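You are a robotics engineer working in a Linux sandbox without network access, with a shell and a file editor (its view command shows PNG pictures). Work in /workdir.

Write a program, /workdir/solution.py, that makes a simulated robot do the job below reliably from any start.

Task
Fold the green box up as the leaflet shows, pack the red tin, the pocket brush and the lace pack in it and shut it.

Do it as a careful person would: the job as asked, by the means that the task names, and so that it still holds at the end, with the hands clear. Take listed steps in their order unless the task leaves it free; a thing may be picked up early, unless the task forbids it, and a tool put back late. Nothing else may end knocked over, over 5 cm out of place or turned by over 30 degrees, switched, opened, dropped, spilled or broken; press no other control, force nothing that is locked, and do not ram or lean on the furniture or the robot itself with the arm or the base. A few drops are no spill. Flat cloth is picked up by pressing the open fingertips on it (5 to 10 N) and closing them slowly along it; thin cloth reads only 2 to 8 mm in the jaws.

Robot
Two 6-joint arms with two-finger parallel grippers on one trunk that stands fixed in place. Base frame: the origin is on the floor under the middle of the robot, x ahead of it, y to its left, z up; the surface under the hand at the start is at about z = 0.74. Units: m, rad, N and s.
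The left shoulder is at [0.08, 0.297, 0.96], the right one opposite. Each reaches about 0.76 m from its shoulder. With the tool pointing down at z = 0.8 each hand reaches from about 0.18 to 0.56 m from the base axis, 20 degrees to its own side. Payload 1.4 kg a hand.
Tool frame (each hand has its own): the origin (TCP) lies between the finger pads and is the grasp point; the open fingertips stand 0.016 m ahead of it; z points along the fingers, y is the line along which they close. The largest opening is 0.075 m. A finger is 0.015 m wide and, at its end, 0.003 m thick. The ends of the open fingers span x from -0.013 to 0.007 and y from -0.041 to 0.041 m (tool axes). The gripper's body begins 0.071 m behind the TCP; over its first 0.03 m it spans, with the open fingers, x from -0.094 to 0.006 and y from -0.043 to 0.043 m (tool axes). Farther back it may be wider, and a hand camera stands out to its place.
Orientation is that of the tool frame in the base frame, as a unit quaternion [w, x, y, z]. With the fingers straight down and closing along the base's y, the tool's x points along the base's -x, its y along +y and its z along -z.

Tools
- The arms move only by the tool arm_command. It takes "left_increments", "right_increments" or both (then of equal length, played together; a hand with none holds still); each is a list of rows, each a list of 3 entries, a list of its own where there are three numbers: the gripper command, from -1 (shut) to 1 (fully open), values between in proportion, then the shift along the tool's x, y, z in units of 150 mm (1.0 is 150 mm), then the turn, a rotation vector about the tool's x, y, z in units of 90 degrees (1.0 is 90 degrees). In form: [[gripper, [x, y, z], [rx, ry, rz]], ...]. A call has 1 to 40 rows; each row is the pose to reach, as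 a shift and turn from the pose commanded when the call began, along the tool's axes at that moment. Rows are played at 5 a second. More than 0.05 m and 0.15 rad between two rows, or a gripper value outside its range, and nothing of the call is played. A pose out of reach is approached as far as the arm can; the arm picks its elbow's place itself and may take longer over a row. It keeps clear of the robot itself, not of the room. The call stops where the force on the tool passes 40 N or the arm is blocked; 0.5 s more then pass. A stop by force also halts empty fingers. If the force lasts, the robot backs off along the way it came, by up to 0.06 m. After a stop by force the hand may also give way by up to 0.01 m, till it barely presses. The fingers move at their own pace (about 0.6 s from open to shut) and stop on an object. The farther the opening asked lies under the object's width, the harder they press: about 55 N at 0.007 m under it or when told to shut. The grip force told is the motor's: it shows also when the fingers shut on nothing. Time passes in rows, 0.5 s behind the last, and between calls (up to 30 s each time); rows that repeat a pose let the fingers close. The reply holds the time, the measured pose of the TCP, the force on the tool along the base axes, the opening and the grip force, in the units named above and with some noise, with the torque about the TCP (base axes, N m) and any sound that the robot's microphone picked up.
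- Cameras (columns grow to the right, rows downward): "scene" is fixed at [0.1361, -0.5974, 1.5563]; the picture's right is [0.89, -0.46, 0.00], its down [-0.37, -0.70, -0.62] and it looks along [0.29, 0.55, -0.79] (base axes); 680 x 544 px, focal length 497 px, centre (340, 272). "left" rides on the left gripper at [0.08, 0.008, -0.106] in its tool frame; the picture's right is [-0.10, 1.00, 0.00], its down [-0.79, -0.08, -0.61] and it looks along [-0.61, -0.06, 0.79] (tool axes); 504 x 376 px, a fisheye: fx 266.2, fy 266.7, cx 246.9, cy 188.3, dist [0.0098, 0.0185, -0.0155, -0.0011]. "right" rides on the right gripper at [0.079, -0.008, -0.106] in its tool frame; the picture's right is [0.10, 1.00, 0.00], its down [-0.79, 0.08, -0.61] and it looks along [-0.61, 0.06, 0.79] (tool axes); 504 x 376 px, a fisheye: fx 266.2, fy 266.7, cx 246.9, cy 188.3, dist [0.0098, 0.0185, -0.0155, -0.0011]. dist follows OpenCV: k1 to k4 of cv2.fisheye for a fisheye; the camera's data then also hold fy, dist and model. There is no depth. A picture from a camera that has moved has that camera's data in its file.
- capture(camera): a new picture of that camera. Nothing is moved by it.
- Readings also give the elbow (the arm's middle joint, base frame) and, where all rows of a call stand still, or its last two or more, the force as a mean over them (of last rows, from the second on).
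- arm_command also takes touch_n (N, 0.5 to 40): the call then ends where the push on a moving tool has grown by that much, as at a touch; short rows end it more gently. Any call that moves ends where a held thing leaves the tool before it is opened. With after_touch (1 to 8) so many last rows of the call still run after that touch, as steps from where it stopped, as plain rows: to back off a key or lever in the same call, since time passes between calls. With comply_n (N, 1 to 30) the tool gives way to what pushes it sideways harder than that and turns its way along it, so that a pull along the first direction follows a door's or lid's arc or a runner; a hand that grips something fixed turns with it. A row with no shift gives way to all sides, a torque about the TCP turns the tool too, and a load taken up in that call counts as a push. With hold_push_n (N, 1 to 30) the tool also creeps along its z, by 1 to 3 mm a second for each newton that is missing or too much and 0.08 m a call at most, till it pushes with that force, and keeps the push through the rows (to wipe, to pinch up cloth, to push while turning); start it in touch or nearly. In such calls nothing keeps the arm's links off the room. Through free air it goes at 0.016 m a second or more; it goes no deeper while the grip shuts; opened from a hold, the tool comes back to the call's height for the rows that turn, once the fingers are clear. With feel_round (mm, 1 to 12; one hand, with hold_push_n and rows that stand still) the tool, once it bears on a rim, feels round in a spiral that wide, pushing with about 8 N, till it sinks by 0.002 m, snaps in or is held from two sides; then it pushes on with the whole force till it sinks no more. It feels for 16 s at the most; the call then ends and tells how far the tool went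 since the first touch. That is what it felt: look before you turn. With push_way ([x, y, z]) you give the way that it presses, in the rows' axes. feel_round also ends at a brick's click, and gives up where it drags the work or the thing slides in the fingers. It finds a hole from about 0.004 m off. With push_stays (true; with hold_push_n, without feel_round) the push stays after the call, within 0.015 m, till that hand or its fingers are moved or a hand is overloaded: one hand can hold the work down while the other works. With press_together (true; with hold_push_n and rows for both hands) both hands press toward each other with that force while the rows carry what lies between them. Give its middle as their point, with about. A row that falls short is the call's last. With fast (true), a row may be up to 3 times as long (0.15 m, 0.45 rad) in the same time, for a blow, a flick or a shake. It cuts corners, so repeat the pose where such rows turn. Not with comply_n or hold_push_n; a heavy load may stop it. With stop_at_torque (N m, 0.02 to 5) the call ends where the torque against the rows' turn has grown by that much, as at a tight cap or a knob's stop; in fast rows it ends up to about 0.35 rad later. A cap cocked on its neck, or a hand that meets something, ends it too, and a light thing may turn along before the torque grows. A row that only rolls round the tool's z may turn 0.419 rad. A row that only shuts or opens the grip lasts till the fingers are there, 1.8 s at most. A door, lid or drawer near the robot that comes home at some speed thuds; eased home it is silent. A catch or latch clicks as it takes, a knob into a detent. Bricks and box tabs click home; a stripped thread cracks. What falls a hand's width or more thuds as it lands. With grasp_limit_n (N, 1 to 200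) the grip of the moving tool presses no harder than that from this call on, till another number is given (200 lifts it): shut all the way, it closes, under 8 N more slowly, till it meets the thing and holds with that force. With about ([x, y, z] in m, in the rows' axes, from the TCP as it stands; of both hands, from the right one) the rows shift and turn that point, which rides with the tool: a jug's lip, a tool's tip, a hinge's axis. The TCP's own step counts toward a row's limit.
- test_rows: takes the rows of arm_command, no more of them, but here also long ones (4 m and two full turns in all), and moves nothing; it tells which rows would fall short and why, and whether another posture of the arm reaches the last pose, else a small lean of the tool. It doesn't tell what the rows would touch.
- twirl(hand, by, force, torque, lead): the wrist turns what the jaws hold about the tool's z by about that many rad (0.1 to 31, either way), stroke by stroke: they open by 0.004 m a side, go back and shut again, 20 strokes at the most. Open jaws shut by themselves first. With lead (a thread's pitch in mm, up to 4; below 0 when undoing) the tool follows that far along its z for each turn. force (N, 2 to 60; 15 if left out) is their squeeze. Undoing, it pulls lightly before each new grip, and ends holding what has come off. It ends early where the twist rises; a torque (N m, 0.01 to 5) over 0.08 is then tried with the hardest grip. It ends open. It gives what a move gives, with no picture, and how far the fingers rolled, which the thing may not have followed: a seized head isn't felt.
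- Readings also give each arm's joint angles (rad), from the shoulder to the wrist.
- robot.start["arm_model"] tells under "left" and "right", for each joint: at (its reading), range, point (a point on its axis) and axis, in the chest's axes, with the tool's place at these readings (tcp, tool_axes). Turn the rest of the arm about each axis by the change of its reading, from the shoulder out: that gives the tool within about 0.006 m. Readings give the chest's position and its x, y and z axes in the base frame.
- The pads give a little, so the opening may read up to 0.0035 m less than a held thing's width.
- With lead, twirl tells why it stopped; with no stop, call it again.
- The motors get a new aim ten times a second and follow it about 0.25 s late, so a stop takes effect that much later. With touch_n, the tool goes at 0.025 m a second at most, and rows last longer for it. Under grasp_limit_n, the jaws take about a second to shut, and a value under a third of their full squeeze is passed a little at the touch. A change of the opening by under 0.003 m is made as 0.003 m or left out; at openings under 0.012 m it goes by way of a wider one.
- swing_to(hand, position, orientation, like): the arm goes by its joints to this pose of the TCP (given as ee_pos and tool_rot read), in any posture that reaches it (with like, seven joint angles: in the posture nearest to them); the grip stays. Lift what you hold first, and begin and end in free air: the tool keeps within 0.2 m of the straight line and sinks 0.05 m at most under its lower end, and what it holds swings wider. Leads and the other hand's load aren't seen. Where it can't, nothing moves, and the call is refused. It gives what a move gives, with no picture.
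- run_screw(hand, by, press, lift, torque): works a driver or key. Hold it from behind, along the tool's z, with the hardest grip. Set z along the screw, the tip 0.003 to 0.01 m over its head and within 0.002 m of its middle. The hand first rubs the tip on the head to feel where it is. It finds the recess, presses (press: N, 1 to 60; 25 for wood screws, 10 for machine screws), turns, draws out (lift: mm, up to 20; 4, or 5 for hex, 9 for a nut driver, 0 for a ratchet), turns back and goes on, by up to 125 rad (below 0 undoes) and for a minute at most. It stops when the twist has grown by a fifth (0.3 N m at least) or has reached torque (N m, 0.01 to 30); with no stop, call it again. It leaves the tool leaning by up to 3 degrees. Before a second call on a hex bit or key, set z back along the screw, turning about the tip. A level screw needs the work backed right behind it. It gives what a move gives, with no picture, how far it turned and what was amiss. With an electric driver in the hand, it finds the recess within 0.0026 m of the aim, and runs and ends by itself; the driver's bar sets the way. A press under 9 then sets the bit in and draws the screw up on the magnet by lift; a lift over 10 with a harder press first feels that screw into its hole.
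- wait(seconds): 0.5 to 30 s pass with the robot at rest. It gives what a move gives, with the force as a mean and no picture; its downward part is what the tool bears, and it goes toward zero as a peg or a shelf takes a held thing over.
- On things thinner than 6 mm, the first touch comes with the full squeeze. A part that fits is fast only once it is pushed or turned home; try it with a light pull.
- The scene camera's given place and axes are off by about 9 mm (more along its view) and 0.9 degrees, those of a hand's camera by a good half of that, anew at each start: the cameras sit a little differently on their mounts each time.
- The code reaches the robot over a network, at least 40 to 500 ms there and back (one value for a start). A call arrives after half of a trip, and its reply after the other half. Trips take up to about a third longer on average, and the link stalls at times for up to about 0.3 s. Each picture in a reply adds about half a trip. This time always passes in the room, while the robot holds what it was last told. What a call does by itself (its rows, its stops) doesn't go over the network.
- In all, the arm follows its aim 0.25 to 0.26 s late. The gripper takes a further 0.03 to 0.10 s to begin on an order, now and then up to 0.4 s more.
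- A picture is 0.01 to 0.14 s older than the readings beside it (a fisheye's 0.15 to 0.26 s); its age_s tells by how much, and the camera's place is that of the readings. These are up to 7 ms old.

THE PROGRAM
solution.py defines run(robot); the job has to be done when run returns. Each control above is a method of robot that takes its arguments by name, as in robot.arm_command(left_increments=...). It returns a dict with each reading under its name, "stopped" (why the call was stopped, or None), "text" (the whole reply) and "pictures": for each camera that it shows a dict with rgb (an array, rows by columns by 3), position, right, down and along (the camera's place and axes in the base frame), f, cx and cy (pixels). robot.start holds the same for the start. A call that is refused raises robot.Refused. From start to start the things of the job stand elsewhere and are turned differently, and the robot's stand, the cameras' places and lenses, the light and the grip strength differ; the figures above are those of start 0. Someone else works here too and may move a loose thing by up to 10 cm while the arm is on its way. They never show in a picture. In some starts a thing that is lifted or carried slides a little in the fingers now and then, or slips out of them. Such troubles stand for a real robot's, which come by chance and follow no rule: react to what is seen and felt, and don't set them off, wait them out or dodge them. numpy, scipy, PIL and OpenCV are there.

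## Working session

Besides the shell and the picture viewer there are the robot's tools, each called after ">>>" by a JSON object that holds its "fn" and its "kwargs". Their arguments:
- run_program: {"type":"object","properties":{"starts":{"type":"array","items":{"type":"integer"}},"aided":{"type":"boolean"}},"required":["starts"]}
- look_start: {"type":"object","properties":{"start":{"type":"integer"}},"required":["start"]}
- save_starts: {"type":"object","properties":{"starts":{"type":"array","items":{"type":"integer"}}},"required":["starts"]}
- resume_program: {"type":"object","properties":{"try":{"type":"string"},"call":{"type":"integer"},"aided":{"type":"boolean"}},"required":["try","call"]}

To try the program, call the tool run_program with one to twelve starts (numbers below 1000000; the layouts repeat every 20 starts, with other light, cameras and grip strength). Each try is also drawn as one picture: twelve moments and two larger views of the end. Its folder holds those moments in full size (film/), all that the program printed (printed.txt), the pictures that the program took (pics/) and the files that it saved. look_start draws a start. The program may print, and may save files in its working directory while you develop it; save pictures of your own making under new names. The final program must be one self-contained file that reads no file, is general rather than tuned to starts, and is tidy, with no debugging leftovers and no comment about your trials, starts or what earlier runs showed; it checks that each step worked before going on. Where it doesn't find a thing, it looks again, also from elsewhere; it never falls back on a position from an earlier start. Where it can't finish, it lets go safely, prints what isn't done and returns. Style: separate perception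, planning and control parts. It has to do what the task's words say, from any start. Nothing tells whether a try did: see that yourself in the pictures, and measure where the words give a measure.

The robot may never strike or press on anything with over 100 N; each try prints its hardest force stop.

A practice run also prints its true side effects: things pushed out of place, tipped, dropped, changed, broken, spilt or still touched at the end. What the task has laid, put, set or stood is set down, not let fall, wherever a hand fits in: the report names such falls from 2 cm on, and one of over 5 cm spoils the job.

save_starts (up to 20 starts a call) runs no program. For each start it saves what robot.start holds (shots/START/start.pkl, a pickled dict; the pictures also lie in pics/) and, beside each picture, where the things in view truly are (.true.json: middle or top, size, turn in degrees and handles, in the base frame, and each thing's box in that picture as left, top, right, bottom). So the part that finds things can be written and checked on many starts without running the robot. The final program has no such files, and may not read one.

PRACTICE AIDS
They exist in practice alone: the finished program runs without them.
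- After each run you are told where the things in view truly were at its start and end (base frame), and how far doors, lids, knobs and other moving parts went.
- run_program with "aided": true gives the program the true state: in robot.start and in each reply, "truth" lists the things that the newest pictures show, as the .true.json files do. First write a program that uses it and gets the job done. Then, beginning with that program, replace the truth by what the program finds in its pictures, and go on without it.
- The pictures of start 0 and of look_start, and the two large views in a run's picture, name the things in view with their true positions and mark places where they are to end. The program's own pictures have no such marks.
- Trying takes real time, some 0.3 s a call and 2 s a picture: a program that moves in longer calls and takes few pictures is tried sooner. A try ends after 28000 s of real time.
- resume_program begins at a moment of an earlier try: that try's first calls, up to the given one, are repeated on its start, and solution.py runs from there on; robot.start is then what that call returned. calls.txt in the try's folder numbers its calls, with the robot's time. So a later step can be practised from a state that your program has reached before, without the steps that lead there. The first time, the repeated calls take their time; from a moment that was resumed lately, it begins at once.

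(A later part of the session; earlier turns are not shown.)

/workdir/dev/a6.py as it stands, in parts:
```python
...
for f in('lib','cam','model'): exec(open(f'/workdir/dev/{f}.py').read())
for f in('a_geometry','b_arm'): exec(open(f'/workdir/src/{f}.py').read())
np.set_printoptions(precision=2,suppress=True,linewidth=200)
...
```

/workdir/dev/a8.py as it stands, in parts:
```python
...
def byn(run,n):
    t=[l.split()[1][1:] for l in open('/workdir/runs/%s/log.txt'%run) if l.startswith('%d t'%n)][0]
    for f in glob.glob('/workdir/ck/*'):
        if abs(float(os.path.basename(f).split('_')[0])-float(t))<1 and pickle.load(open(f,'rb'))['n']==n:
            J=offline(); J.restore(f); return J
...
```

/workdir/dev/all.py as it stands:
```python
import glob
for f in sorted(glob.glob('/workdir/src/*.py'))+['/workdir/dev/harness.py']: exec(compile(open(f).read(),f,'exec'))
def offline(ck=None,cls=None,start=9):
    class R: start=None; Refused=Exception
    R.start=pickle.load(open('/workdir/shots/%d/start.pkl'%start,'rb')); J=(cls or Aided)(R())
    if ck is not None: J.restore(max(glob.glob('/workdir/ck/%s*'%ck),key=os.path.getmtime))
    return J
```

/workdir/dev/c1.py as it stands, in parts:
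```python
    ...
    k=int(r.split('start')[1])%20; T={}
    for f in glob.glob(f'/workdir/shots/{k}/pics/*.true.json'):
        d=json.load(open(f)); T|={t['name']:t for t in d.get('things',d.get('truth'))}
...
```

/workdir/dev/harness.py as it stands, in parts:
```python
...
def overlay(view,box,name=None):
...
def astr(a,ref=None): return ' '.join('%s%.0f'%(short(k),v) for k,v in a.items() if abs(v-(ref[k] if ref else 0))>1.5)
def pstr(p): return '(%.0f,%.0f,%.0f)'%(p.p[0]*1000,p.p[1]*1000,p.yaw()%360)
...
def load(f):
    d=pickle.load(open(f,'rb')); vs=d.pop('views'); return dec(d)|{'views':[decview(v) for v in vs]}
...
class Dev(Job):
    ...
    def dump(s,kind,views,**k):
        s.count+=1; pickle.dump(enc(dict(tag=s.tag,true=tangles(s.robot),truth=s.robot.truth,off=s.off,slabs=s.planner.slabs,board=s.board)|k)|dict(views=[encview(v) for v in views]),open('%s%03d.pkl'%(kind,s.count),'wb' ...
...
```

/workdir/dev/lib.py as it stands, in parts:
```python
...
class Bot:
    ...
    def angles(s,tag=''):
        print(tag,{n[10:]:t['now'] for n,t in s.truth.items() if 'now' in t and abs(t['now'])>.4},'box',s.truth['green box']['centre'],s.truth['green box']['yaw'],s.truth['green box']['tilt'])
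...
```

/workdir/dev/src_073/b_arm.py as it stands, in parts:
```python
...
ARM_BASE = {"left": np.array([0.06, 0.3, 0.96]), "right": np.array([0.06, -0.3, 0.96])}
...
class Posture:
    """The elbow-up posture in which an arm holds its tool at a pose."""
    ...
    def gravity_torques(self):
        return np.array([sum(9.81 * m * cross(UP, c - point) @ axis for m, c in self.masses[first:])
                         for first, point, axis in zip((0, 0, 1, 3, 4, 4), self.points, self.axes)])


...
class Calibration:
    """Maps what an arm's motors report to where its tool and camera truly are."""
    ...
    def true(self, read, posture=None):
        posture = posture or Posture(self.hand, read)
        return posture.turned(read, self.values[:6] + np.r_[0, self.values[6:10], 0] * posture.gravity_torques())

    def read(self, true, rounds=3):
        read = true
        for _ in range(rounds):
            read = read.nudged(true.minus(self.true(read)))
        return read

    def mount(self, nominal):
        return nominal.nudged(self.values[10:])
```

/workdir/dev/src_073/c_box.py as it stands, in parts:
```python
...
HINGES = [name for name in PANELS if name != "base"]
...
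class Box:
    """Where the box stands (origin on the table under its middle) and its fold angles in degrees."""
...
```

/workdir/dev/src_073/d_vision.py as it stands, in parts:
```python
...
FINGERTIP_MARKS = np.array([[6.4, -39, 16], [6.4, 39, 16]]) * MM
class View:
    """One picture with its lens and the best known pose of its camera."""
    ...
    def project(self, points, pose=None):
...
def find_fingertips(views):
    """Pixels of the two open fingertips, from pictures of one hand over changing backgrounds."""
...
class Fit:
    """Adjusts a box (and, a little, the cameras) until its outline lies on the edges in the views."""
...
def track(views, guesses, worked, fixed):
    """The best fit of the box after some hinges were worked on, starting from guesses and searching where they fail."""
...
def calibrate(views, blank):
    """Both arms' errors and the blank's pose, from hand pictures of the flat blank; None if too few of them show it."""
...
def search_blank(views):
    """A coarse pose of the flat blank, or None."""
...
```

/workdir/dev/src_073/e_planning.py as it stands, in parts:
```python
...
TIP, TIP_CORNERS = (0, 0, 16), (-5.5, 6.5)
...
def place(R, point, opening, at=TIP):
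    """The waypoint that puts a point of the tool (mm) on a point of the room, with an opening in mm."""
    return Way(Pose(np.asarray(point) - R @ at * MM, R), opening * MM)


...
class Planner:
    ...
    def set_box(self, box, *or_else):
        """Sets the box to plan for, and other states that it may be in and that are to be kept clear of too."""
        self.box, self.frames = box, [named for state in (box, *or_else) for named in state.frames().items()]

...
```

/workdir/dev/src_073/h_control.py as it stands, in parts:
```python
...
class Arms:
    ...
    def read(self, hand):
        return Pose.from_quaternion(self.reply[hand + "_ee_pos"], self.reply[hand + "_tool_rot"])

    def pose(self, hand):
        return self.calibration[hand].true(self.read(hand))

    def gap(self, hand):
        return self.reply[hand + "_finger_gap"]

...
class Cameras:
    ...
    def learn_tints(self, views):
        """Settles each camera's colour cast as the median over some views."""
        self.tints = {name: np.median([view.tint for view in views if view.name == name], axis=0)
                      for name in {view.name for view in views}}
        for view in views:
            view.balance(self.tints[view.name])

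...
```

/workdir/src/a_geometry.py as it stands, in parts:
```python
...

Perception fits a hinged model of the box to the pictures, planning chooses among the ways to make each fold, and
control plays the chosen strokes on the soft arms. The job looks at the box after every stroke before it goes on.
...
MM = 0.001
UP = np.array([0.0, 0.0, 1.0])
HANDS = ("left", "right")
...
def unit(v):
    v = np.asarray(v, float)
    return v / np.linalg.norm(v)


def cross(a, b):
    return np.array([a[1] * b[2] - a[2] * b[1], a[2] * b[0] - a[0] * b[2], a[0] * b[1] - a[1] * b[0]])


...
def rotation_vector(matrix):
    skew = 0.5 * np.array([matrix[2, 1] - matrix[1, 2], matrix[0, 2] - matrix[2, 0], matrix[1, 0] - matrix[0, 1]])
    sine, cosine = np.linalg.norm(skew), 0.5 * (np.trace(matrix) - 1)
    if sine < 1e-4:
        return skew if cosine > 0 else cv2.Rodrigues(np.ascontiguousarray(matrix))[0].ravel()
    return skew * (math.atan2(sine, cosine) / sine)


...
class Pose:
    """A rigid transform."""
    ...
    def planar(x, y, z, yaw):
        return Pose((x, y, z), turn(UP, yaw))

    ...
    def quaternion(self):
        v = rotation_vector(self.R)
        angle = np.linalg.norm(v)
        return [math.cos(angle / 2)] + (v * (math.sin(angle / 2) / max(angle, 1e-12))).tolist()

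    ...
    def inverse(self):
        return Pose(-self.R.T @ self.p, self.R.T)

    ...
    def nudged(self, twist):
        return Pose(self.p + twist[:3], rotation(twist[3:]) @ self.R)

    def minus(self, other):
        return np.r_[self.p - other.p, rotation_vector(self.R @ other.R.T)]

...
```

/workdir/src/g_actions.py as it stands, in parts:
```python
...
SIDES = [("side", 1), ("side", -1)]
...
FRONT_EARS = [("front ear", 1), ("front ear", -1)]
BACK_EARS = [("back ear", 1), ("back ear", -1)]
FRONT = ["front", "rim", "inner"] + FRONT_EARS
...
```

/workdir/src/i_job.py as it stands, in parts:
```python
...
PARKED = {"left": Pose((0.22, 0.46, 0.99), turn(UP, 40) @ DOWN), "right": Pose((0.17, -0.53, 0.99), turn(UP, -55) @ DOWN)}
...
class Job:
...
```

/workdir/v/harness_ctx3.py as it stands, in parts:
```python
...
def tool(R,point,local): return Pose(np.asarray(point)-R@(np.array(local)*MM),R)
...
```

```bash
cd /workdir; cat dev/a8.py; cat > dev/rp.py <<'E'
"""replay pictures of a clean run"""
import glob,json,pickle,re,os,sys
SRC=os.environ.get('SRC','/workdir/src')
exec(''.join(open(f).read() for f in sorted(glob.glob(SRC+'/*.py')))+open('/workdir/dev/harness.py').read())
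log=print
class Fake:
    def __init__(s,k): s.start=pickle.load(open(f'/workdir/shots/{k}/start.pkl','rb'))
def truth0(k):
    T={}
    for f in glob.glob(f'/workdir/shots/{k}/pics/*.true.json'):
        d=json.load(open(f)); T|={t['name']:t for t in d.get('things',d.get('truth'))}
    return T
class Replay:
    def __init__(s,run):
        s.dir='/workdir/runs/'+run; s.k=int(run.split('start')[1]); s.J=Job(Fake(s.k)); A=s.J.arms; A.reply=dict(A.reply)
        s.first=[s.J.cameras.view(n,p) for n,p in A.robot.start['pictures'].items()]
        s.mount={v.name:v.read.inverse()@v.given for v in s.first if v.name in HANDS}
        s.names=sorted([os.path.basename(f)[:-4] for f in glob.glob(s.dir+'/pics/*.png') if not '/000_' in f],key=lambda n:int(n.split('_')[0]))
    def put(s,h,p): r=s.J.arms.reply; r[h+'_ee_pos']=p.p; r[h+'_tool_rot']=p.quaternion()
    def pic(s,n): return json.load(open(f'{s.dir}/pics/{n}.json'))|{'rgb':cv2.imread(f'{s.dir}/pics/{n}.png')[...,::-1]}
    def view(s,n,parked=False,gap=.075):
        n=n if isinstance(n,str) else next(x for x in s.names if int(x.split('_')[0])==n)
        h=n.split('_')[1]; p=s.pic(n); A=s.J.arms
        if h in HANDS or parked:
            for e in HANDS: s.put(e,A.calibration[e].read(PARKED[e]))
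        if h in HANDS: s.put(h,View(p,h,np.ones(3)).given@s.mount[h].inverse()); A.reply[h+'_finger_gap']=gap
        return s.J.cameras.view(h,p)
E
cat > dev/r1.py <<'E'
exec(open('/workdir/dev/rp.py').read())
for run in sys.argv[1:]:
    R=Replay(run); J=R.J; sc=[i for i,n in enumerate(R.names) if 'scene' in n]
    scene=R.view(R.names[sc[0]],True); t=truth0(R.k)['green box']; T=Pose.planar(*t['centre'][:2],.74,t['yaw'])
    b0=search_blank([scene]); blank=b0 or search_blank([scene]+R.first); print(run,'true',pstr(T),'coarse',b0 and pstr(b0.pose),pstr(blank.pose))
    views=[R.view(n) for n in R.names[sc[0]+1:sc[1]]]; J.cameras.learn_tints(views+[scene])
    print([(v.name[0],int(f.matched),f.expected) for v in views for f in [Fit([v],blank,1e-5,reaches=(40,30,24,16,10,6,4,3))]])
    cal,box=calibrate(views,blank); print(box.pose.minus(T)*[1e3,1e3,1e3,57,57,57])
    for h in HANDS: print(h,(cal[h].values-Calibration.MEAN)/Calibration.SPREAD)
    for v in (scene,[v for v in R.first if v.name=='scene'][0]):
        f=Fit([v],box,1e-5,reaches=(24,16,10,6,4,3)); print('scene',f.matched,f.expected,f.views[0].pose.minus(v.given)*[1e3,1e3,1e3,57,57,57])
E
python3 dev/r1.py 075_start58 075_start57 075_start54 075_start40
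```

```text
exec(open('/workdir/dev/all.py').read())
def byn(run,n):
    t=[l.split()[1][1:] for l in open('/workdir/runs/%s/log.txt'%run) if l.startswith('%d t'%n)][0]
    for f in glob.glob('/workdir/ck/*'):
        if abs(float(os.path.basename(f).split('_')[0])-float(t))<1 and pickle.load(open(f,'rb'))['n']==n:
            J=offline(); J.restore(f); return J
def detail(J,plan):
    P=J.planner; h=plan.hand
    for i,s in enumerate(plan.strokes):
        for w in s.ways[::max(1,len(s.ways)//5)]+s.ways[-1:]:
            c=J.arms.command(h,w); p=Posture(h,c); print(i,'margin %.2f clear %.0f self %.0f'%(p.margin,1000*P.clearance(h,w,plan.action.touched),1000*P.self_clearance(h,c,w.opening,None)),np.degrees(p.joints))
if __name__=='__main__':
  J=byn('049_start1',272); plan=J.planner.plan(ear_action(J.box,('front ear',-1)),.05); print(plan.rating,plan.option.penalty); detail(J,plan); print(J.box.pose.inverse()(plan.pin[1].ways[0].pose.p)*1000)
075_start58 true (302,-256,143) coarse None (306,-240,144)
[('l', 150, 177), ('l', 94, 157), ('l', 118, 194), ('l', 158, 218), ('l', 153, 155), ('l', 134, 142), ('r', 64, 128), ('r', 137, 157), ('r', 63, 119), ('r', 119, 136)]
[-0.  -0.1 -0.   0.   0.  -0.5]
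left [ 1.2  0.4 -0.5  0.5  1.2  1.5 -0.3  0.1  0.7  0.9  0.  -0.5 -0.4 -0.4 -0.7  0.8]
right [ 0.3 -0.6 -0.1  0.1  0.6  1.2  0.4 -0.1  0.3  0.4 -0.8 -0.   0.8 -0.8  0.5 -0. ]
scene 63 131 [-8.4 -7.6  2.4 -0.3  0.6 -0.6]
scene 191 242 [-16.3  -4.7   1.7  -0.5  -0.   -0.6]
075_start57 true (404,-183,153) coarse None (420,-168,152)
[('l', 189, 194), ('l', 64, 71), ('l', 162, 181), ('l', 137, 141), ('l', 147, 149), ('l', 154, 194), ('r', 133, 138), ('r', 146, 150), ('r', 142, 143), ('r', 116, 124), ('r', 117, 133), ('r', 122, 133)]
[ 6.2 -9.2 -0.   0.   0.  -1.8]
left [-1.1 -0.2 -0.7 -1.5 -0.6  0.1  0.5  0.2  1.7  0.3  0.3  0.8  0.7 -0.8 -0.2  0.4]
right [-0.8 -0.6 -0.2 -0.4  0.7  1.2  0.3  0.1 -0.2  0.6 -0.1  0.2 -0.2 -1.2  1.1 -0.5]
scene 61 109 [-15.3  -2.6  -2.   -0.7   0.8  -1.3]
scene 215 282 [-15.7  -4.   -6.1  -0.5   0.6  -1.2]
075_start54 true (362,-159,175) coarse None (366,-144,176)
[('l', 204, 207), ('l', 122, 140), ('l', 156, 162), ('l', 186, 189), ('l', 158, 161), ('l', 187, 190), ('r', 133, 134), ('r', 122, 139), ('r', 143, 145), ('r', 102, 103), ('r', 105, 120), ('r', 133, 134)]
[-1.8  5.3 -0.   0.   0.   0.9]
left [ 1.4 -0.5  0.   1.3 -0.  -0.5  2.1  0.7  1.4  0.8 -0.3  0.7 -0.5 -0.5  0.1  0.3]
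right [ 0.5 -0.8  0.1 -0.3 -0.4  0.3  0.3  0.3  0.   0.8  0.5 -0.6 -1.2 -0.3  0.1 -0.3]
scene 105 109 [ 9.7 -8.2  0.6 -0.8  0.1  1.4]
scene 268 268 [11.6 -8.3  2.  -0.8  0.2  1.4]
075_start40 true (463,-123,157) coarse (456,-132,156) (456,-132,156)
[('l', 170, 191), ('l', 60, 63), ('l', 173, 179), ('l', 141, 144), ('l', 151, 154), ('l', 167, 171), ('r', 118, 124), ('r', 152, 155), ('r', 149, 153), ('r', 132, 133), ('r', 125, 160), ('r', 135, 140)]
[3.4 9.  0.1 0.  0.  1.6]
left [ 1.4 -0.2 -0.2  0.6  0.1  1.   1.   0.3  1.3 -0.2 -0.4  0.2  1.8 -0.3 -0.3 -0.5]
right [ 1.1 -0.3 -0.7 -0.6 -0.1  0.2  0.  -0.1 -0.1  1.9 -1.3 -0.5 -0.2  0.7 -0.7 -0.2]
scene 239 240 [ 7.  -1.6 -2.4  0.5 -0.8  1.1]
scene 269 281 [ 7.1 -2.4 -2.3  0.5 -0.8  1.2]
```

```bash
cd /workdir; cat >> dev/rp.py <<'E'
def surveyed(run):
    R=Replay(run); J=R.J; sc=[i for i,n in enumerate(R.names) if 'scene' in n]
    scene=R.view(R.names[sc[0]],True); blank=search_blank([scene]) or search_blank([scene]+R.first)
    views=[R.view(n) for n in R.names[sc[0]+1:sc[1]]]; J.cameras.learn_tints(views+[scene]); R.blank=blank; R.raw=[copy.copy(v) for v in views]
    cal,box=calibrate(views,blank); J.arms.calibration=cal; J.planner.set_box(box); J.cameras.scene=Fit([scene],box,1e-5,reaches=(24,16,10,6,4,3)).views[0].pose
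    for v in views+[scene]: J.cameras.place(v)
    R.views,R.scene=views,scene; return R
def mont(ims,cols,w=480,out='/tmp/m.png'):
    ims=[cv2.resize(i,(w,int(w*.76)),interpolation=cv2.INTER_AREA) for i in ims]
    while len(ims)%cols: ims.append(ims[0]*0)
    cv2.imwrite(out,np.vstack([np.hstack(ims[i:i+cols]) for i in range(0,len(ims),cols)]))
E
cat > dev/r2.py <<'E'
exec(open('/workdir/dev/rp.py').read())
R=surveyed('075_start58'); J=R.J
mont([overlay(v,J.box) for v in R.views+[R.scene]],4)
A=dict.fromkeys(SIDES+FRONT_EARS+BACK_EARS,87)|{'inner':20}
B=Box(Pose.planar(.37,-.08,.74,170),A)
V={n:R.view(n,gap=0 if n in(513,519,542,548) else .075) for n in (506,510,513,519,528,532,535,539,542,548)}
F=track([V[506],V[510]],[B],FRONT,[]); print(pstr(F.box.pose),astr(F.box.angles),F.matched,F.expected); B=F.box
for n,v in V.items():
    f=Fit([v],B,.01,{k:1.5 for k in A},(16,12,8,5,3)); g=copy.copy(v); g.doubt=(.02,.08); g=Fit([g],B,1e-5,{k:1.5 for k in A},(16,12,8,5,3))
    print(n,v.name,f.matched,f.expected,f.box.pose.minus(B.pose)[[0,1,5]]*[1e3,1e3,57],'free cam',g.matched,g.views[0].pose.minus(v.pose)*[1e3,1e3,1e3,57,57,57])
E
python3 dev/r2.py
```

```text
(399,-216,154) fr3 ri-2 in19 s+86 fe+83 be+87 s-90 fe-90 be-89 206 294
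506 right 87 131 [-0.4 -0.   0.2] free cam 87 [-3.9  1.  -0.9 -0.1 -0.9 -0.1]
510 right 122 161 [ 0.7  0.  -0.1] free cam 124 [-1.4  1.2 -0.9 -0.3 -0.2  0.1]
513 right 122 189 [-0.4  0.3 -0. ] free cam 124 [-0.4  0.3 -2.  -0.2 -0.6 -0. ]
519 left 19 101 [-0.8  0.7  0.2] free cam 76 [ 3.3  8.2  3.  -0.9 -1.3 -1.4]
528 left 91 130 [-2.7  1.3 -0.1] free cam 90 [ 3.  -2.2  2.7  0.1  0.3  0.1]
532 left 146 184 [-0.7  1.9  0.2] free cam 145 [ 1.4 -1.2 -1.8 -0.6 -0.  -0.3]
535 left 194 253 [1.6 1.  0.6] free cam 191 [-0.1  0.2  2.3 -0.4 -0.  -0.6]
539 right 65 68 [-0.8  0.4  0.1] free cam 61 [ 1.1 -3.6 -3.1  0.8 -0.2  0.1]
542 right 121 186 [-0.1  0.8 -0.2] free cam 123 [-1.2 -0.4 -2.2 -0.2 -0.7  0.1]
548 left 20 101 [-0.1  1.3  0.2] free cam 77 [ 3.1  8.1  3.6 -0.8 -1.2 -1.5]
```

View /tmp/m.png

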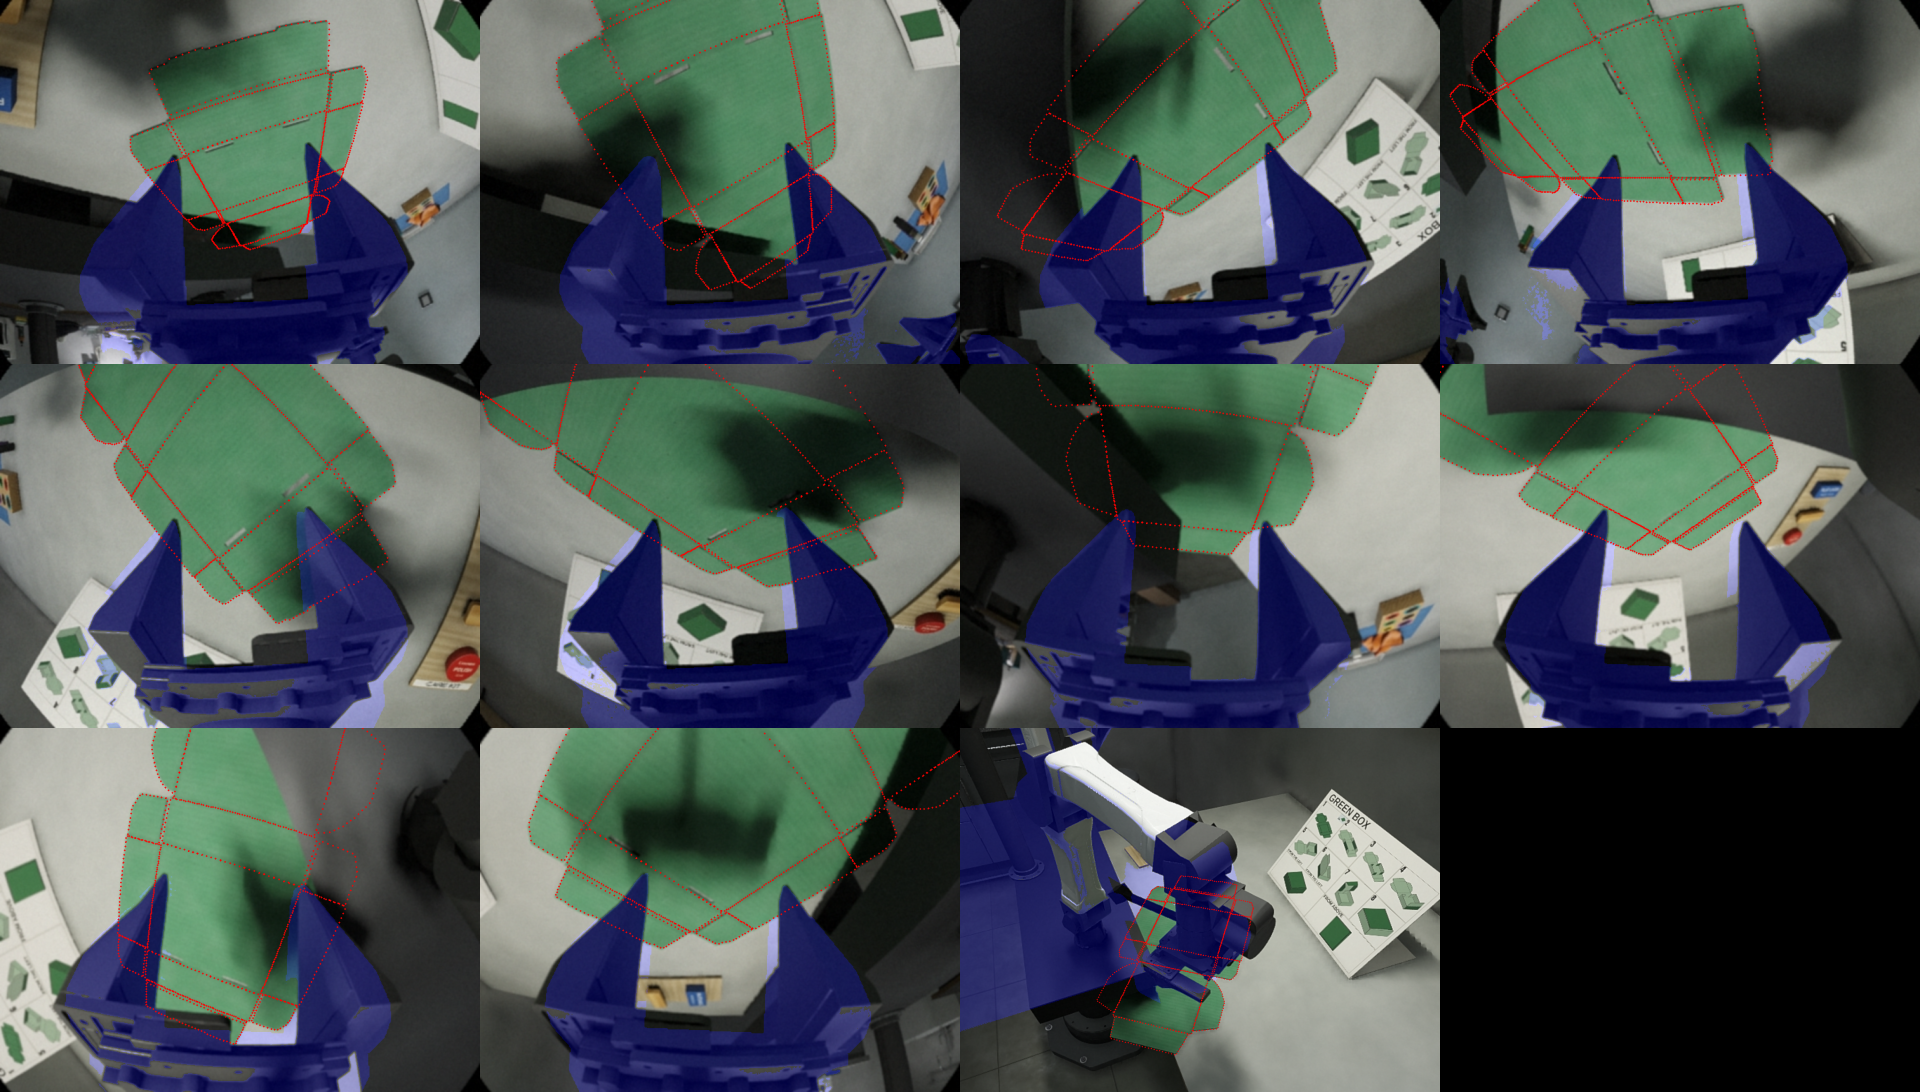

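```bash
cd /workdir; grep -c MOVED runs/06[59]*/log.txt | tr '\n' ' '; cat > dev/r3.py <<'E'
exec(open('/workdir/dev/rp.py').read())
R=surveyed('075_start58'); J=R.J
A=dict.fromkeys(SIDES+FRONT_EARS+BACK_EARS,87)|{'inner':20}
B=Box(Pose.planar(.399,-.216,.74,154),A)
V={n:R.view(n,gap=0 if n in(513,519,542,548) else .075) for n in (506,510,513,519,528,532,535,539,542,548)}
F=track([V[n] for n in (528,532,535,539)],[B],FRONT,[]); print(pstr(F.box.pose),astr(F.box.angles),F.matched,F.expected); B=F.box
v=V[548]; ims=[overlay(v,B)]; tool=J.arms.calibration['left'].true(v.read); tip=tool(np.array(TIP)*MM)
print('joints',np.degrees(Posture('left',v.read).joints),'torq',Posture('left',v.read).gravity_torques())
for w in R.views[:6]: print(np.degrees(Posture('left',w.read).joints),Posture('left',w.read).gravity_torques())
for d in ((.002,.01),(.004,.02),(.02,.08)):
    g=copy.copy(v); g.doubt=d; g=Fit([g],B,1e-5,{k:1.5 for k in A},(24,16,12,8,5,3)); c=g.views[0].pose@v.pose.inverse()
    print(d,g.matched,g.expected,'tip err (box axes)',B.pose.R.T@(c(tip)-tip)*1e3,np.degrees(B.pose.R.T@rotation_vector(c.R)),astr(g.box.angles,B.angles))
ims.append(overlay(g.views[0],g.box)); mont(ims,2,756)
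E
python3 dev/r3.py
```

```text
runs/065_start20/log.txt:1 runs/065_start21/log.txt:2 runs/065_start30/log.txt:2 runs/065_start31/log.txt:1 runs/065_start33/log.txt:0 runs/065_start34/log.txt:2 runs/065_start37/log.txt:0 runs/065_start38/log.txt:5 runs/069_start22/log.txt:0 runs/069_start23/log.txt:2 runs/069_start24/log.txt:0 runs/069_start25/log.txt:0 runs/069_start27/log.txt:1 runs/069_start28/log.txt:0 runs/069_start29/log.txt:1 runs/069_start32/log.txt:1 runs/069_start35/log.txt:3 runs/069_start36/log.txt:0 runs/069_start39/log.txt:0 runs/069_start51/log.txt:1 (399,-215,154) ri-7 in29 s+83 fe+87 be+86 s-91 fe-89 be-90 503 610
joints [-29.3  46.7  91.9  -0.5 -20.4 -22.9] torq [ 0.  11.2  5.   0.8 -0.1 -0. ]
[-48.8  42.1  71.1  51.2 -16.1  82. ] [ 0.  11.1  5.3  0.3 -0.1 -0. ]
[-75.3  44.4  69.8  43.5  14.3  65.7] [ 0.  11.4  5.5  0.5  0.1  0. ]
[-78.   51.8  52.5  58.   22.4  -5.5] [ 0.  12.2  5.4  0.4  0.2 -0. ]
[-47.1  57.9  49.8  56.7 -16.6  -1.2] [ 0.  12.6  5.4  0.3 -0.1  0. ]
[-51.4  55.7  47.8  62.4 -22.9 -66.6] [ 0.  12.4  5.4  0.3 -0.2 -0. ]
[-69.6  47.   72.9  36.2  15.1 -77.7] [ 0.  11.6  5.4  0.5  0.1  0. ]
(0.002, 0.01) 72 105 tip err (box axes) [-0.8  0.7  4.6] [ 0.7  0.8 -0. ] 
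(0.004, 0.02) 73 106 tip err (box axes) [-0.5  0.2  4.8] [ 0.7  0.9 -0.1] 
(0.02, 0.08) 76 108 tip err (box axes) [ 0.8 -2.9  4.8] [ 0.6  1.7 -0.8] 
```

View /tmp/m.png

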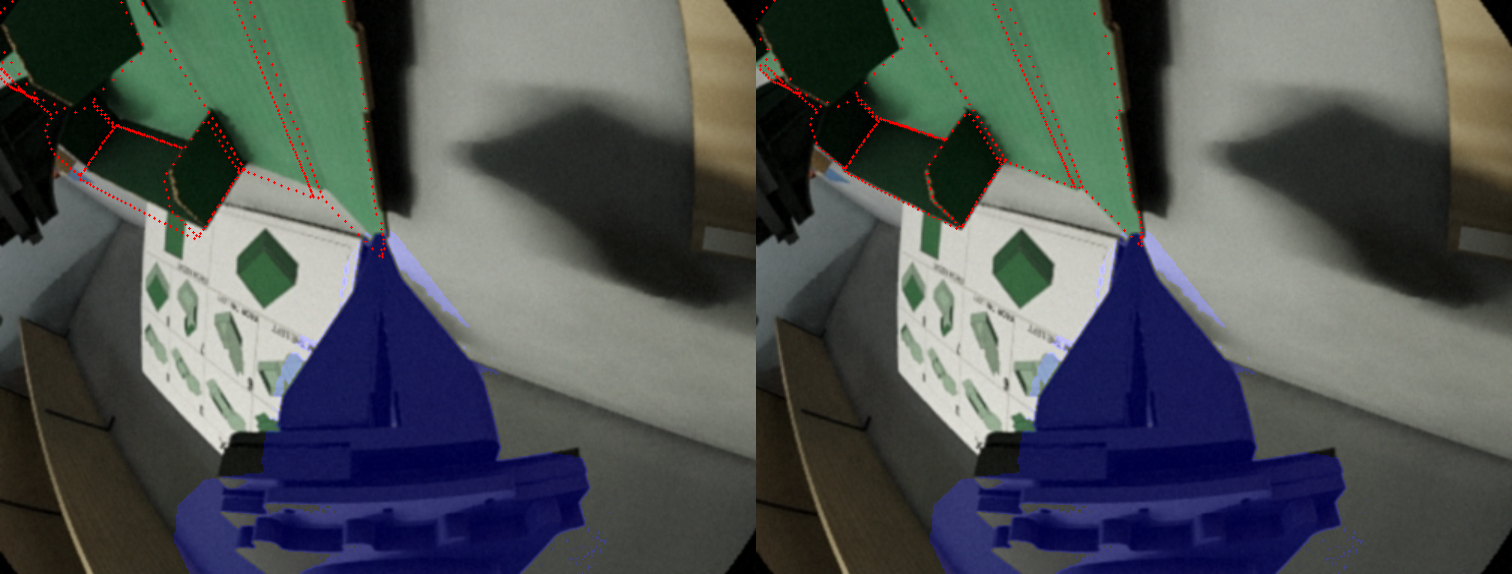

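```bash
cd /workdir; mkdir -p sights; cat > dev/s1.py <<'E'
exec(open('/workdir/dev/rp.py').read())
for r in sorted(glob.glob('/workdir/runs/06[59]*'))[int(sys.argv[1])::2]:
    fs=sorted([f for f in glob.glob(r+'/*.pkl') if os.path.basename(f)[:3] in('sur','obs','app')],key=lambda f:int(f[-7:-4])); out=[]; group=-1
    for f in fs:
        d=load(f); kind=os.path.basename(f)[:3]; box=d['fit'] if kind=='obs' else d['box']; group+=kind!='app'
        if kind=='sur': marks=[({k:enc(x) for k,x in own[0].__dict__.items() if k in('name','given','read','focal','centre','lens')},find_fingertips(own)) for h in HANDS for own in [[v for v in d['views'] if v.name==h]]]
        for v in d['views']:
            if v.name not in HANDS: continue
            v.doubt=(.01,.04); F=Fit([v],box,1e-5,{n:2 for n in HINGES if abs(box.angles[n])>8},(16,10,6,4,3))
            out.append(dict(kind=kind,tag=d['tag'],group=group,hand=v.name,read=enc(v.read),given=enc(v.given),used=enc(v.pose),box=enc(box.pose),seen=enc(F.views[0].pose),cov=F.covariance[-6:,-6:],m=F.matched,e=F.expected,n=int(f[-7:-4])))
    pickle.dump((out,marks),open('/workdir/sights/'+os.path.basename(r)+'.pkl','wb'))
E
export OMP_NUM_THREADS=1 OPENBLAS_NUM_THREADS=1; time (python3 dev/s1.py 0 & python3 dev/s1.py 1; wait); ls sights | wc -l
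```

```text
20
real	1m2.408s
user	1m58.256s
sys	0m1.808s
```

```bash
cd /workdir; cat > dev/s2.py <<'E'
exec(open('/workdir/dev/rp.py').read())
import collections
T=collections.defaultdict(list)
for f in sorted(glob.glob('/workdir/sights/*')):
    S,_=pickle.load(open(f,'rb')); row=[]
    for s in map(dec,S):
        if s['m']<50 or s['m']<.5*s['e']: continue
        tool=s['used']@(s['read'].inverse()@s['given']).inverse(); tip=tool(np.array(TIP)*MM); c=s['seen']@s['used'].inverse()
        e=(c(tip)-tip)*1e3; k=(s['hand'][0],s['kind'] if s['kind']!='app' else s['tag'].split()[0] if s['tag'] and s['tag'].split()[1:2]==[s['hand'][0]] else 'other')
        T[k].append(np.r_[e,np.degrees(rotation_vector(c.R))])
        if k[1] in('roll','shut','raise'): row.append('%s%s z%.1f'%(k[1],k[0],e[2]))
    print(f[-6:-4],*row)
for k in sorted(T): a=np.array(T[k]); print(k,len(a),'med',np.median(a,0),'mad',1.48*np.median(abs(a-np.median(a,0)),0))
E
python3 dev/s2.py
```

```text
20 rolll z2.5 raiser z-2.3
21 rolll z2.4 rolll z2.9 raiser z-1.3 shutr z-6.0 shutr z-2.3
30 rolll z4.7 rolll z3.9 raiser z-1.3 shutr z-1.9
31
33 rolll z1.8 raiser z-1.8 shutr z-1.9
34 rolll z3.6 raiser z-0.7 shutr z-0.6
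37 rolll z1.1 raiser z-0.5
38 rolll z6.3 rolll z5.7 rolll z4.7 raiser z-3.1
22 rolll z3.8 raiser z-0.6 shutr z-3.2
23 rolll z-0.8 raiser z-3.5
24 rolll z1.7 raiser z-2.0
25 rolll z1.7 raiser z-2.1 shutr z-2.5
27 rolll z0.6 shutr z0.4
28 rolll z1.9 raiser z-0.5
29 rolll z3.8 rolll z2.4 raiser z-1.5
32 rolll z0.4 raiser z-2.2
35 rolll z-1.9 raiser z1.1
36 rolll z2.7 raiser z0.8 shutr z-0.9
39 rolll z2.3 raiser z2.1 shutr z2.8
51 rolll z-2.6 rolll z-0.7 raiser z-0.8 shutr z-1.6
('l', 'drag') 2 med [ 1.3  0.4 -0.9  0.2 -0.4  0.2] mad [2.1 1.  0.5 0.4 0.3 0.1]
('l', 'obs') 168 med [-0.4 -0.1  0.3 -0.  -0.1 -0. ] mad [0.9 1.1 1.4 0.2 0.2 0.2]
('l', 'other') 195 med [ 0.6  0.8  0.7 -0.1 -0.1 -0. ] mad [2.1 1.3 1.9 0.2 0.3 0.2]
('l', 'roll') 25 med [ 0.4  0.9  2.4 -0.5 -0.1  0.2] mad [1.4 1.8 2.  0.3 0.2 0.4]
('l', 'sur') 120 med [-0.2 -0.1  0.1  0.1 -0.1  0. ] mad [0.5 0.8 1.9 0.1 0.1 0.2]
('l', 'swing') 14 med [ 0.3  1.4 -1.2  0.2 -0.2 -0.1] mad [0.5 1.3 1.8 0.1 0.1 0.2]
('r', 'drag') 144 med [-0.5 -0.1  0.8 -0.2 -0.1  0.1] mad [1.2 1.6 1.6 0.4 0.2 0.2]
('r', 'ear') 72 med [-0.9 -0.3 -0.3  0.  -0.1  0. ] mad [1.7 1.8 1.2 0.3 0.4 0.2]
('r', 'fold') 38 med [-0.3  0.8  0.1 -0.  -0.1 -0.1] mad [0.7 2.4 0.6 0.2 0.2 0.5]
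('r', 'lift') 20 med [ 1.3  0.  -0.9  0.7  0.2 -0. ] mad [1.6 1.8 1.4 0.4 0.4 0.1]
('r', 'obs') 1390 med [-0.4 -0.  -0.6 -0.  -0.1  0. ] mad [0.6 1.  0.7 0.3 0.2 0.2]
('r', 'other') 32 med [ 0.5  0.2 -0.2 -0.1 -0.2  0.1] mad [1.5 1.  0.7 0.2 0.1 0.2]
('r', 'press') 41 med [ 0.7  0.3 -0.1 -0.2  0.1 -0.1] mad [1.5 1.3 0.5 0.3 0.1 0.2]
('r', 'pry') 150 med [-0.2 -1.1  0.   0.  -0.1 -0. ] mad [1.2 1.4 1.  0.4 0.2 0.2]
('r', 'raise') 18 med [ 0.7  1.4 -1.3  0.2 -0.2 -0. ] mad [1.5 2.1 1.1 0.3 0.4 0.4]
('r', 'shut') 11 med [ 0.4 -0.2 -1.9  0.3 -0.4 -0.1] mad [2.  1.6 1.5 0.3 0.3 0.1]
('r', 'sur') 118 med [-0.   0.   0.  -0.  -0.1 -0. ] mad [0.8 0.7 0.4 0.2 0.2 0.1]
('r', 'swing') 105 med [-0.1  0.1  0.5  0.1 -0.   0. ] mad [1.3 1.4 0.9 0.3 0.2 0.2]
```

```bash
cd /workdir; cat > dev/s3.py <<'E'
exec(open('/workdir/dev/rp.py').read())
np.set_printoptions(precision=2)
JN='hd lf el nd sw ro'.split()
def feats(hand,read,cam,tool):
    P=Posture(hand,read); T=P.gravity_torques(); q=P.joints
    col=[np.r_[cross(a,cam.p-p),a]*math.radians(1) for p,a in zip(P.points,P.axes)]; F={}
    for j in range(6): F['off_'+JN[j]]=col[j]
    for j in range(1,5): F['k_'+JN[j]]=col[j]*T[j]
    for i in range(3): F['mp%d'%i]=np.r_[tool.R[:,i]*MM,0,0,0]
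    for i in range(3): F['mr%d'%i]=np.r_[0,0,0,tool.R[:,i]*math.radians(1)]
    for j in (3,4): F['bl_'+JN[j]]=col[j]*math.tanh(T[j]/.03)
    F['bl_ro']=col[5]*math.tanh(cross(UP,read.R[:,0])@read.R[:,2]/.1)
    q0=[0,.6,1.4,.8,0,0]
    for j in range(6): F['g_'+JN[j]]=col[j]*(q[j]-q0[j]); F['c_'+JN[j]]=col[j]*(math.cos(q[j]-q0[j])-1)
    for j in (1,2,3): F['len_'+JN[j]]=np.r_[unit(P.points[j+1]-P.points[j])*MM,0,0,0]
    for i in range(3): F['base%d'%i]=np.r_[np.eye(3)[i]*MM,0,0,0]
    for i in range(2): F['tilt%d'%i]=np.r_[cross(np.eye(3)[i],cam.p-ARM_BASE[hand]),np.eye(3)[i]]*math.radians(1)
    return F
def system(f):
    S,marks=pickle.load(open(f,'rb')); S=[s for s in map(dec,S) if s['m']>=50 and s['m']>.5*s['e']]
    # recover the used calibration
    cal={}
    for h in HANDS:
        own=[s for s in S if s['hand']==h][:40]
        fn=lambda x:np.concatenate([(Calibration(h,x).true(s['read'])@Calibration(h,x).mount(s['read'].inverse()@s['given'])).minus(s['used']) for s in own]+[1e-5*(x-Calibration.MEAN)])
        cal[h]=Calibration(h,least_squares(fn,Calibration.MEAN,max_nfev=5).x)
    rows=[]
    for s in S:
        c=cal[s['hand']]; tool=c.true(s['read']); F=feats(s['hand'],s['read'],s['used'],tool); x0=np.zeros(len(F)); x0[:16]=c.values*np.r_[[57.296]*10,[1e3]*3,[57.296]*3]
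        A=np.array(list(F.values())).T; y=s['seen'].minus(s['used'])+A@x0
        B=-np.array([[MM,0,0,0,0,0],[0,MM,0,0,0,0],np.r_[cross(UP,s['seen'].p-s['box'].p),UP]*math.radians(1)]).T
        tip=tool(np.array(TIP)*MM); d=tip-s['used'].p; E=np.hstack([np.eye(3),np.array([cross(e,d) for e in np.eye(3)]).T])
        rows.append(dict(A=A,B=B,y=y,cov=s['cov'],E=E,g=s['group'],h=HANDS.index(s['hand']),kind=s['kind'],tag=s['tag'],n=s['n'],q=Posture(s['hand'],s['read']).joints))
    M=[]
    for d,tips in marks:
        v=View.__new__(View); v.__dict__.update(dec(d)); nom=v.read.inverse()@v.given; fn=lambda x:v.project(FINGERTIP_MARKS,nom.nudged(x)).ravel()
        A=np.zeros((4,len(F))); A[:,10:16]=np.array([(fn(e*1e-4)-fn(e*0))/1e-4*u for e,u in zip(np.eye(6),[MM]*3+[math.radians(1)]*3)]).T; M.append((A,tips.ravel()-fn(np.zeros(6))))
    return rows,M,list(F)
if __name__=='__main__':
    pickle.dump({f[-6:-4]:system(f) for f in sorted(glob.glob('/workdir/sights/0*'))},open('/tmp/sys.pkl','wb'))
E
python3 dev/s3.py; cat > dev/s4.py <<'E'
import pickle,numpy as np,sys
np.set_printoptions(precision=2,suppress=True,linewidth=200)
D=pickle.load(open('/tmp/sys.pkl','rb')); names=D['20'][2]; N=len(names)
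mean0=np.zeros(N); mean0[6:10]=[.03,.04,.75,.2]; sd0=np.full(N,1e-4); sd0[:16]=[1.2,1.2,1.2,2.2,2,2,.03,.05,.3,.3,6,6,6,.46,.46,.46]
def solve(rows,M,mean,sd,floor=(.5e-3,.002),its=3):
    G=sorted({r['g'] for r in rows}); n=2*N+3*len(G); w=np.ones(len(rows)); Z=[]
    for r in rows:
        A=np.zeros((6,n)); A[:,r['h']*N:r['h']*N+N]=r['A']; k=2*N+3*G.index(r['g']); A[:,k:k+3]=r['B']
        W=np.linalg.cholesky(np.linalg.inv(r['cov']+np.diag([floor[0]]*3+[floor[1]]*3)**2)).T; Z.append((W@A,W@r['y']))
    m=np.r_[mean,mean,np.zeros(3*len(G))]; s=np.r_[sd,sd,np.tile([30,30,6],len(G))]
    for _ in range(its):
        H=np.diag(s**-2); g=m/s**2
        for h,(A0,y) in enumerate(M): A=np.zeros((4,n)); A[:,h*N:h*N+N]=A0; H+=A.T@A/.25; g+=A.T@y/.25
        for (A,y),u in zip(Z,w): H+=u*A.T@A; g+=u*A.T@y
        C=np.linalg.inv(H); x=C@g; chi=np.array([np.sum((A@x-y)**2) for A,y in Z]); w=1/np.maximum(1,chi/10)
    return x,C,chi,G
def em(active,its=25,floor=(.5e-3,.002),fixmean=()):
    mean,sd=mean0.copy(),sd0.copy()
    for i,n in enumerate(names):
        if n.startswith(active): sd[i]=1
    for _ in range(its):
        X=[];V=[];chis=[]
        for rows,M,_ in D.values():
            x,C,chi,G=solve(rows,M,mean,sd,floor,2); X+=[x[:N],x[N:2*N]]; d=np.diag(C); V+=[d[:N],d[N:2*N]]; chis+=list(chi)
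        X=np.array(X); mean=X.mean(0); sd=np.sqrt(X.var(0)+np.mean(V,0))
    print(active,'median chi %.2f mean %.2f'%(np.median(chis),np.mean(np.minimum(chis,20))))
    print(' '.join('%s %.2f/%.2f±%.2f;'%(n,X[::2,i].mean(),X[1::2,i].mean(),sd[i]) for i,n in enumerate(names) if sd[i]>2e-4)); return mean,sd
if __name__=='__main__':
    a=em(('zz',),15); b=em(('bl','g_','c_','len','base','tilt'),25); pickle.dump((a,b),open('/tmp/pri.pkl','wb'))
E
export OMP_NUM_THREADS=2; time python3 dev/s4.py
```

```text
('zz',) median chi 2.91 mean 4.48
off_hd 0.57/0.31±1.31; off_lf -0.84/-1.33±0.42; off_el 0.16/0.54±0.44; off_nd 0.24/-0.70±2.20; off_sw 0.13/0.04±1.36; off_ro 0.15/0.26±2.00; k_lf 0.07/0.07±0.02; k_el 0.11/0.05±0.07; k_nd 0.78/0.70±0.12; k_sw 0.64/0.66±0.58; mp0 -0.58/-0.16±4.61; mp1 0.32/1.36±3.60; mp2 1.15/1.06±5.99; mr0 -0.06/-0.05±0.30; mr1 -0.08/-0.25±0.36; mr2 -0.18/-0.18±0.25;
('bl', 'g_', 'c_', 'len', 'base', 'tilt') median chi 1.71 mean 2.43
off_hd 0.63/0.44±1.26; off_lf 0.68/0.42±0.30; off_el 0.25/0.01±0.34; off_nd 0.32/-0.59±2.39; off_sw 0.61/-0.14±1.48; off_ro -0.07/0.26±2.06; k_lf 0.02/0.02±0.00; k_el 0.01/0.01±0.01; k_nd 0.57/0.59±0.06; k_sw 0.21/0.24±0.13; mp0 -0.97/-0.34±4.56; mp1 0.21/1.42±3.61; mp2 1.64/1.30±5.83; mr0 -0.07/-0.02±0.28; mr1 -0.02/-0.23±0.37; mr2 -0.31/-0.19±0.26; bl_nd 0.02/0.02±0.02; bl_sw 0.06/0.06±0.02; bl_ro 0.01/0.01±0.01; g_hd -0.06/-0.06±0.04; c_hd 0.17/0.20±0.10; g_lf -0.06/-0.06±0.04; c_lf -0.11/-0.15±0.29; g_el -0.13/-0.13±0.02; c_el -0.04/-0.04±0.06; g_nd -0.02/-0.04±0.04; c_nd 0.33/0.33±0.07; g_sw 0.43/0.44±0.06; c_sw -0.21/-0.20±0.12; g_ro -0.04/-0.04±0.01; c_ro 0.00/0.01±0.02; len_lf -0.46/-1.19±1.31; len_el 0.12/-0.96±0.78; len_nd -1.87/-1.81±0.39; base0 0.21/0.21±0.87; base1 -0.41/-1.73±2.44; base2 -0.73/-0.40±1.36; tilt0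 -0.02/-0.03±0.18; tilt1 -1.01/-0.75±0.35;
real	0m7.424s
user	0m14.542s
sys	0m0.100s
```

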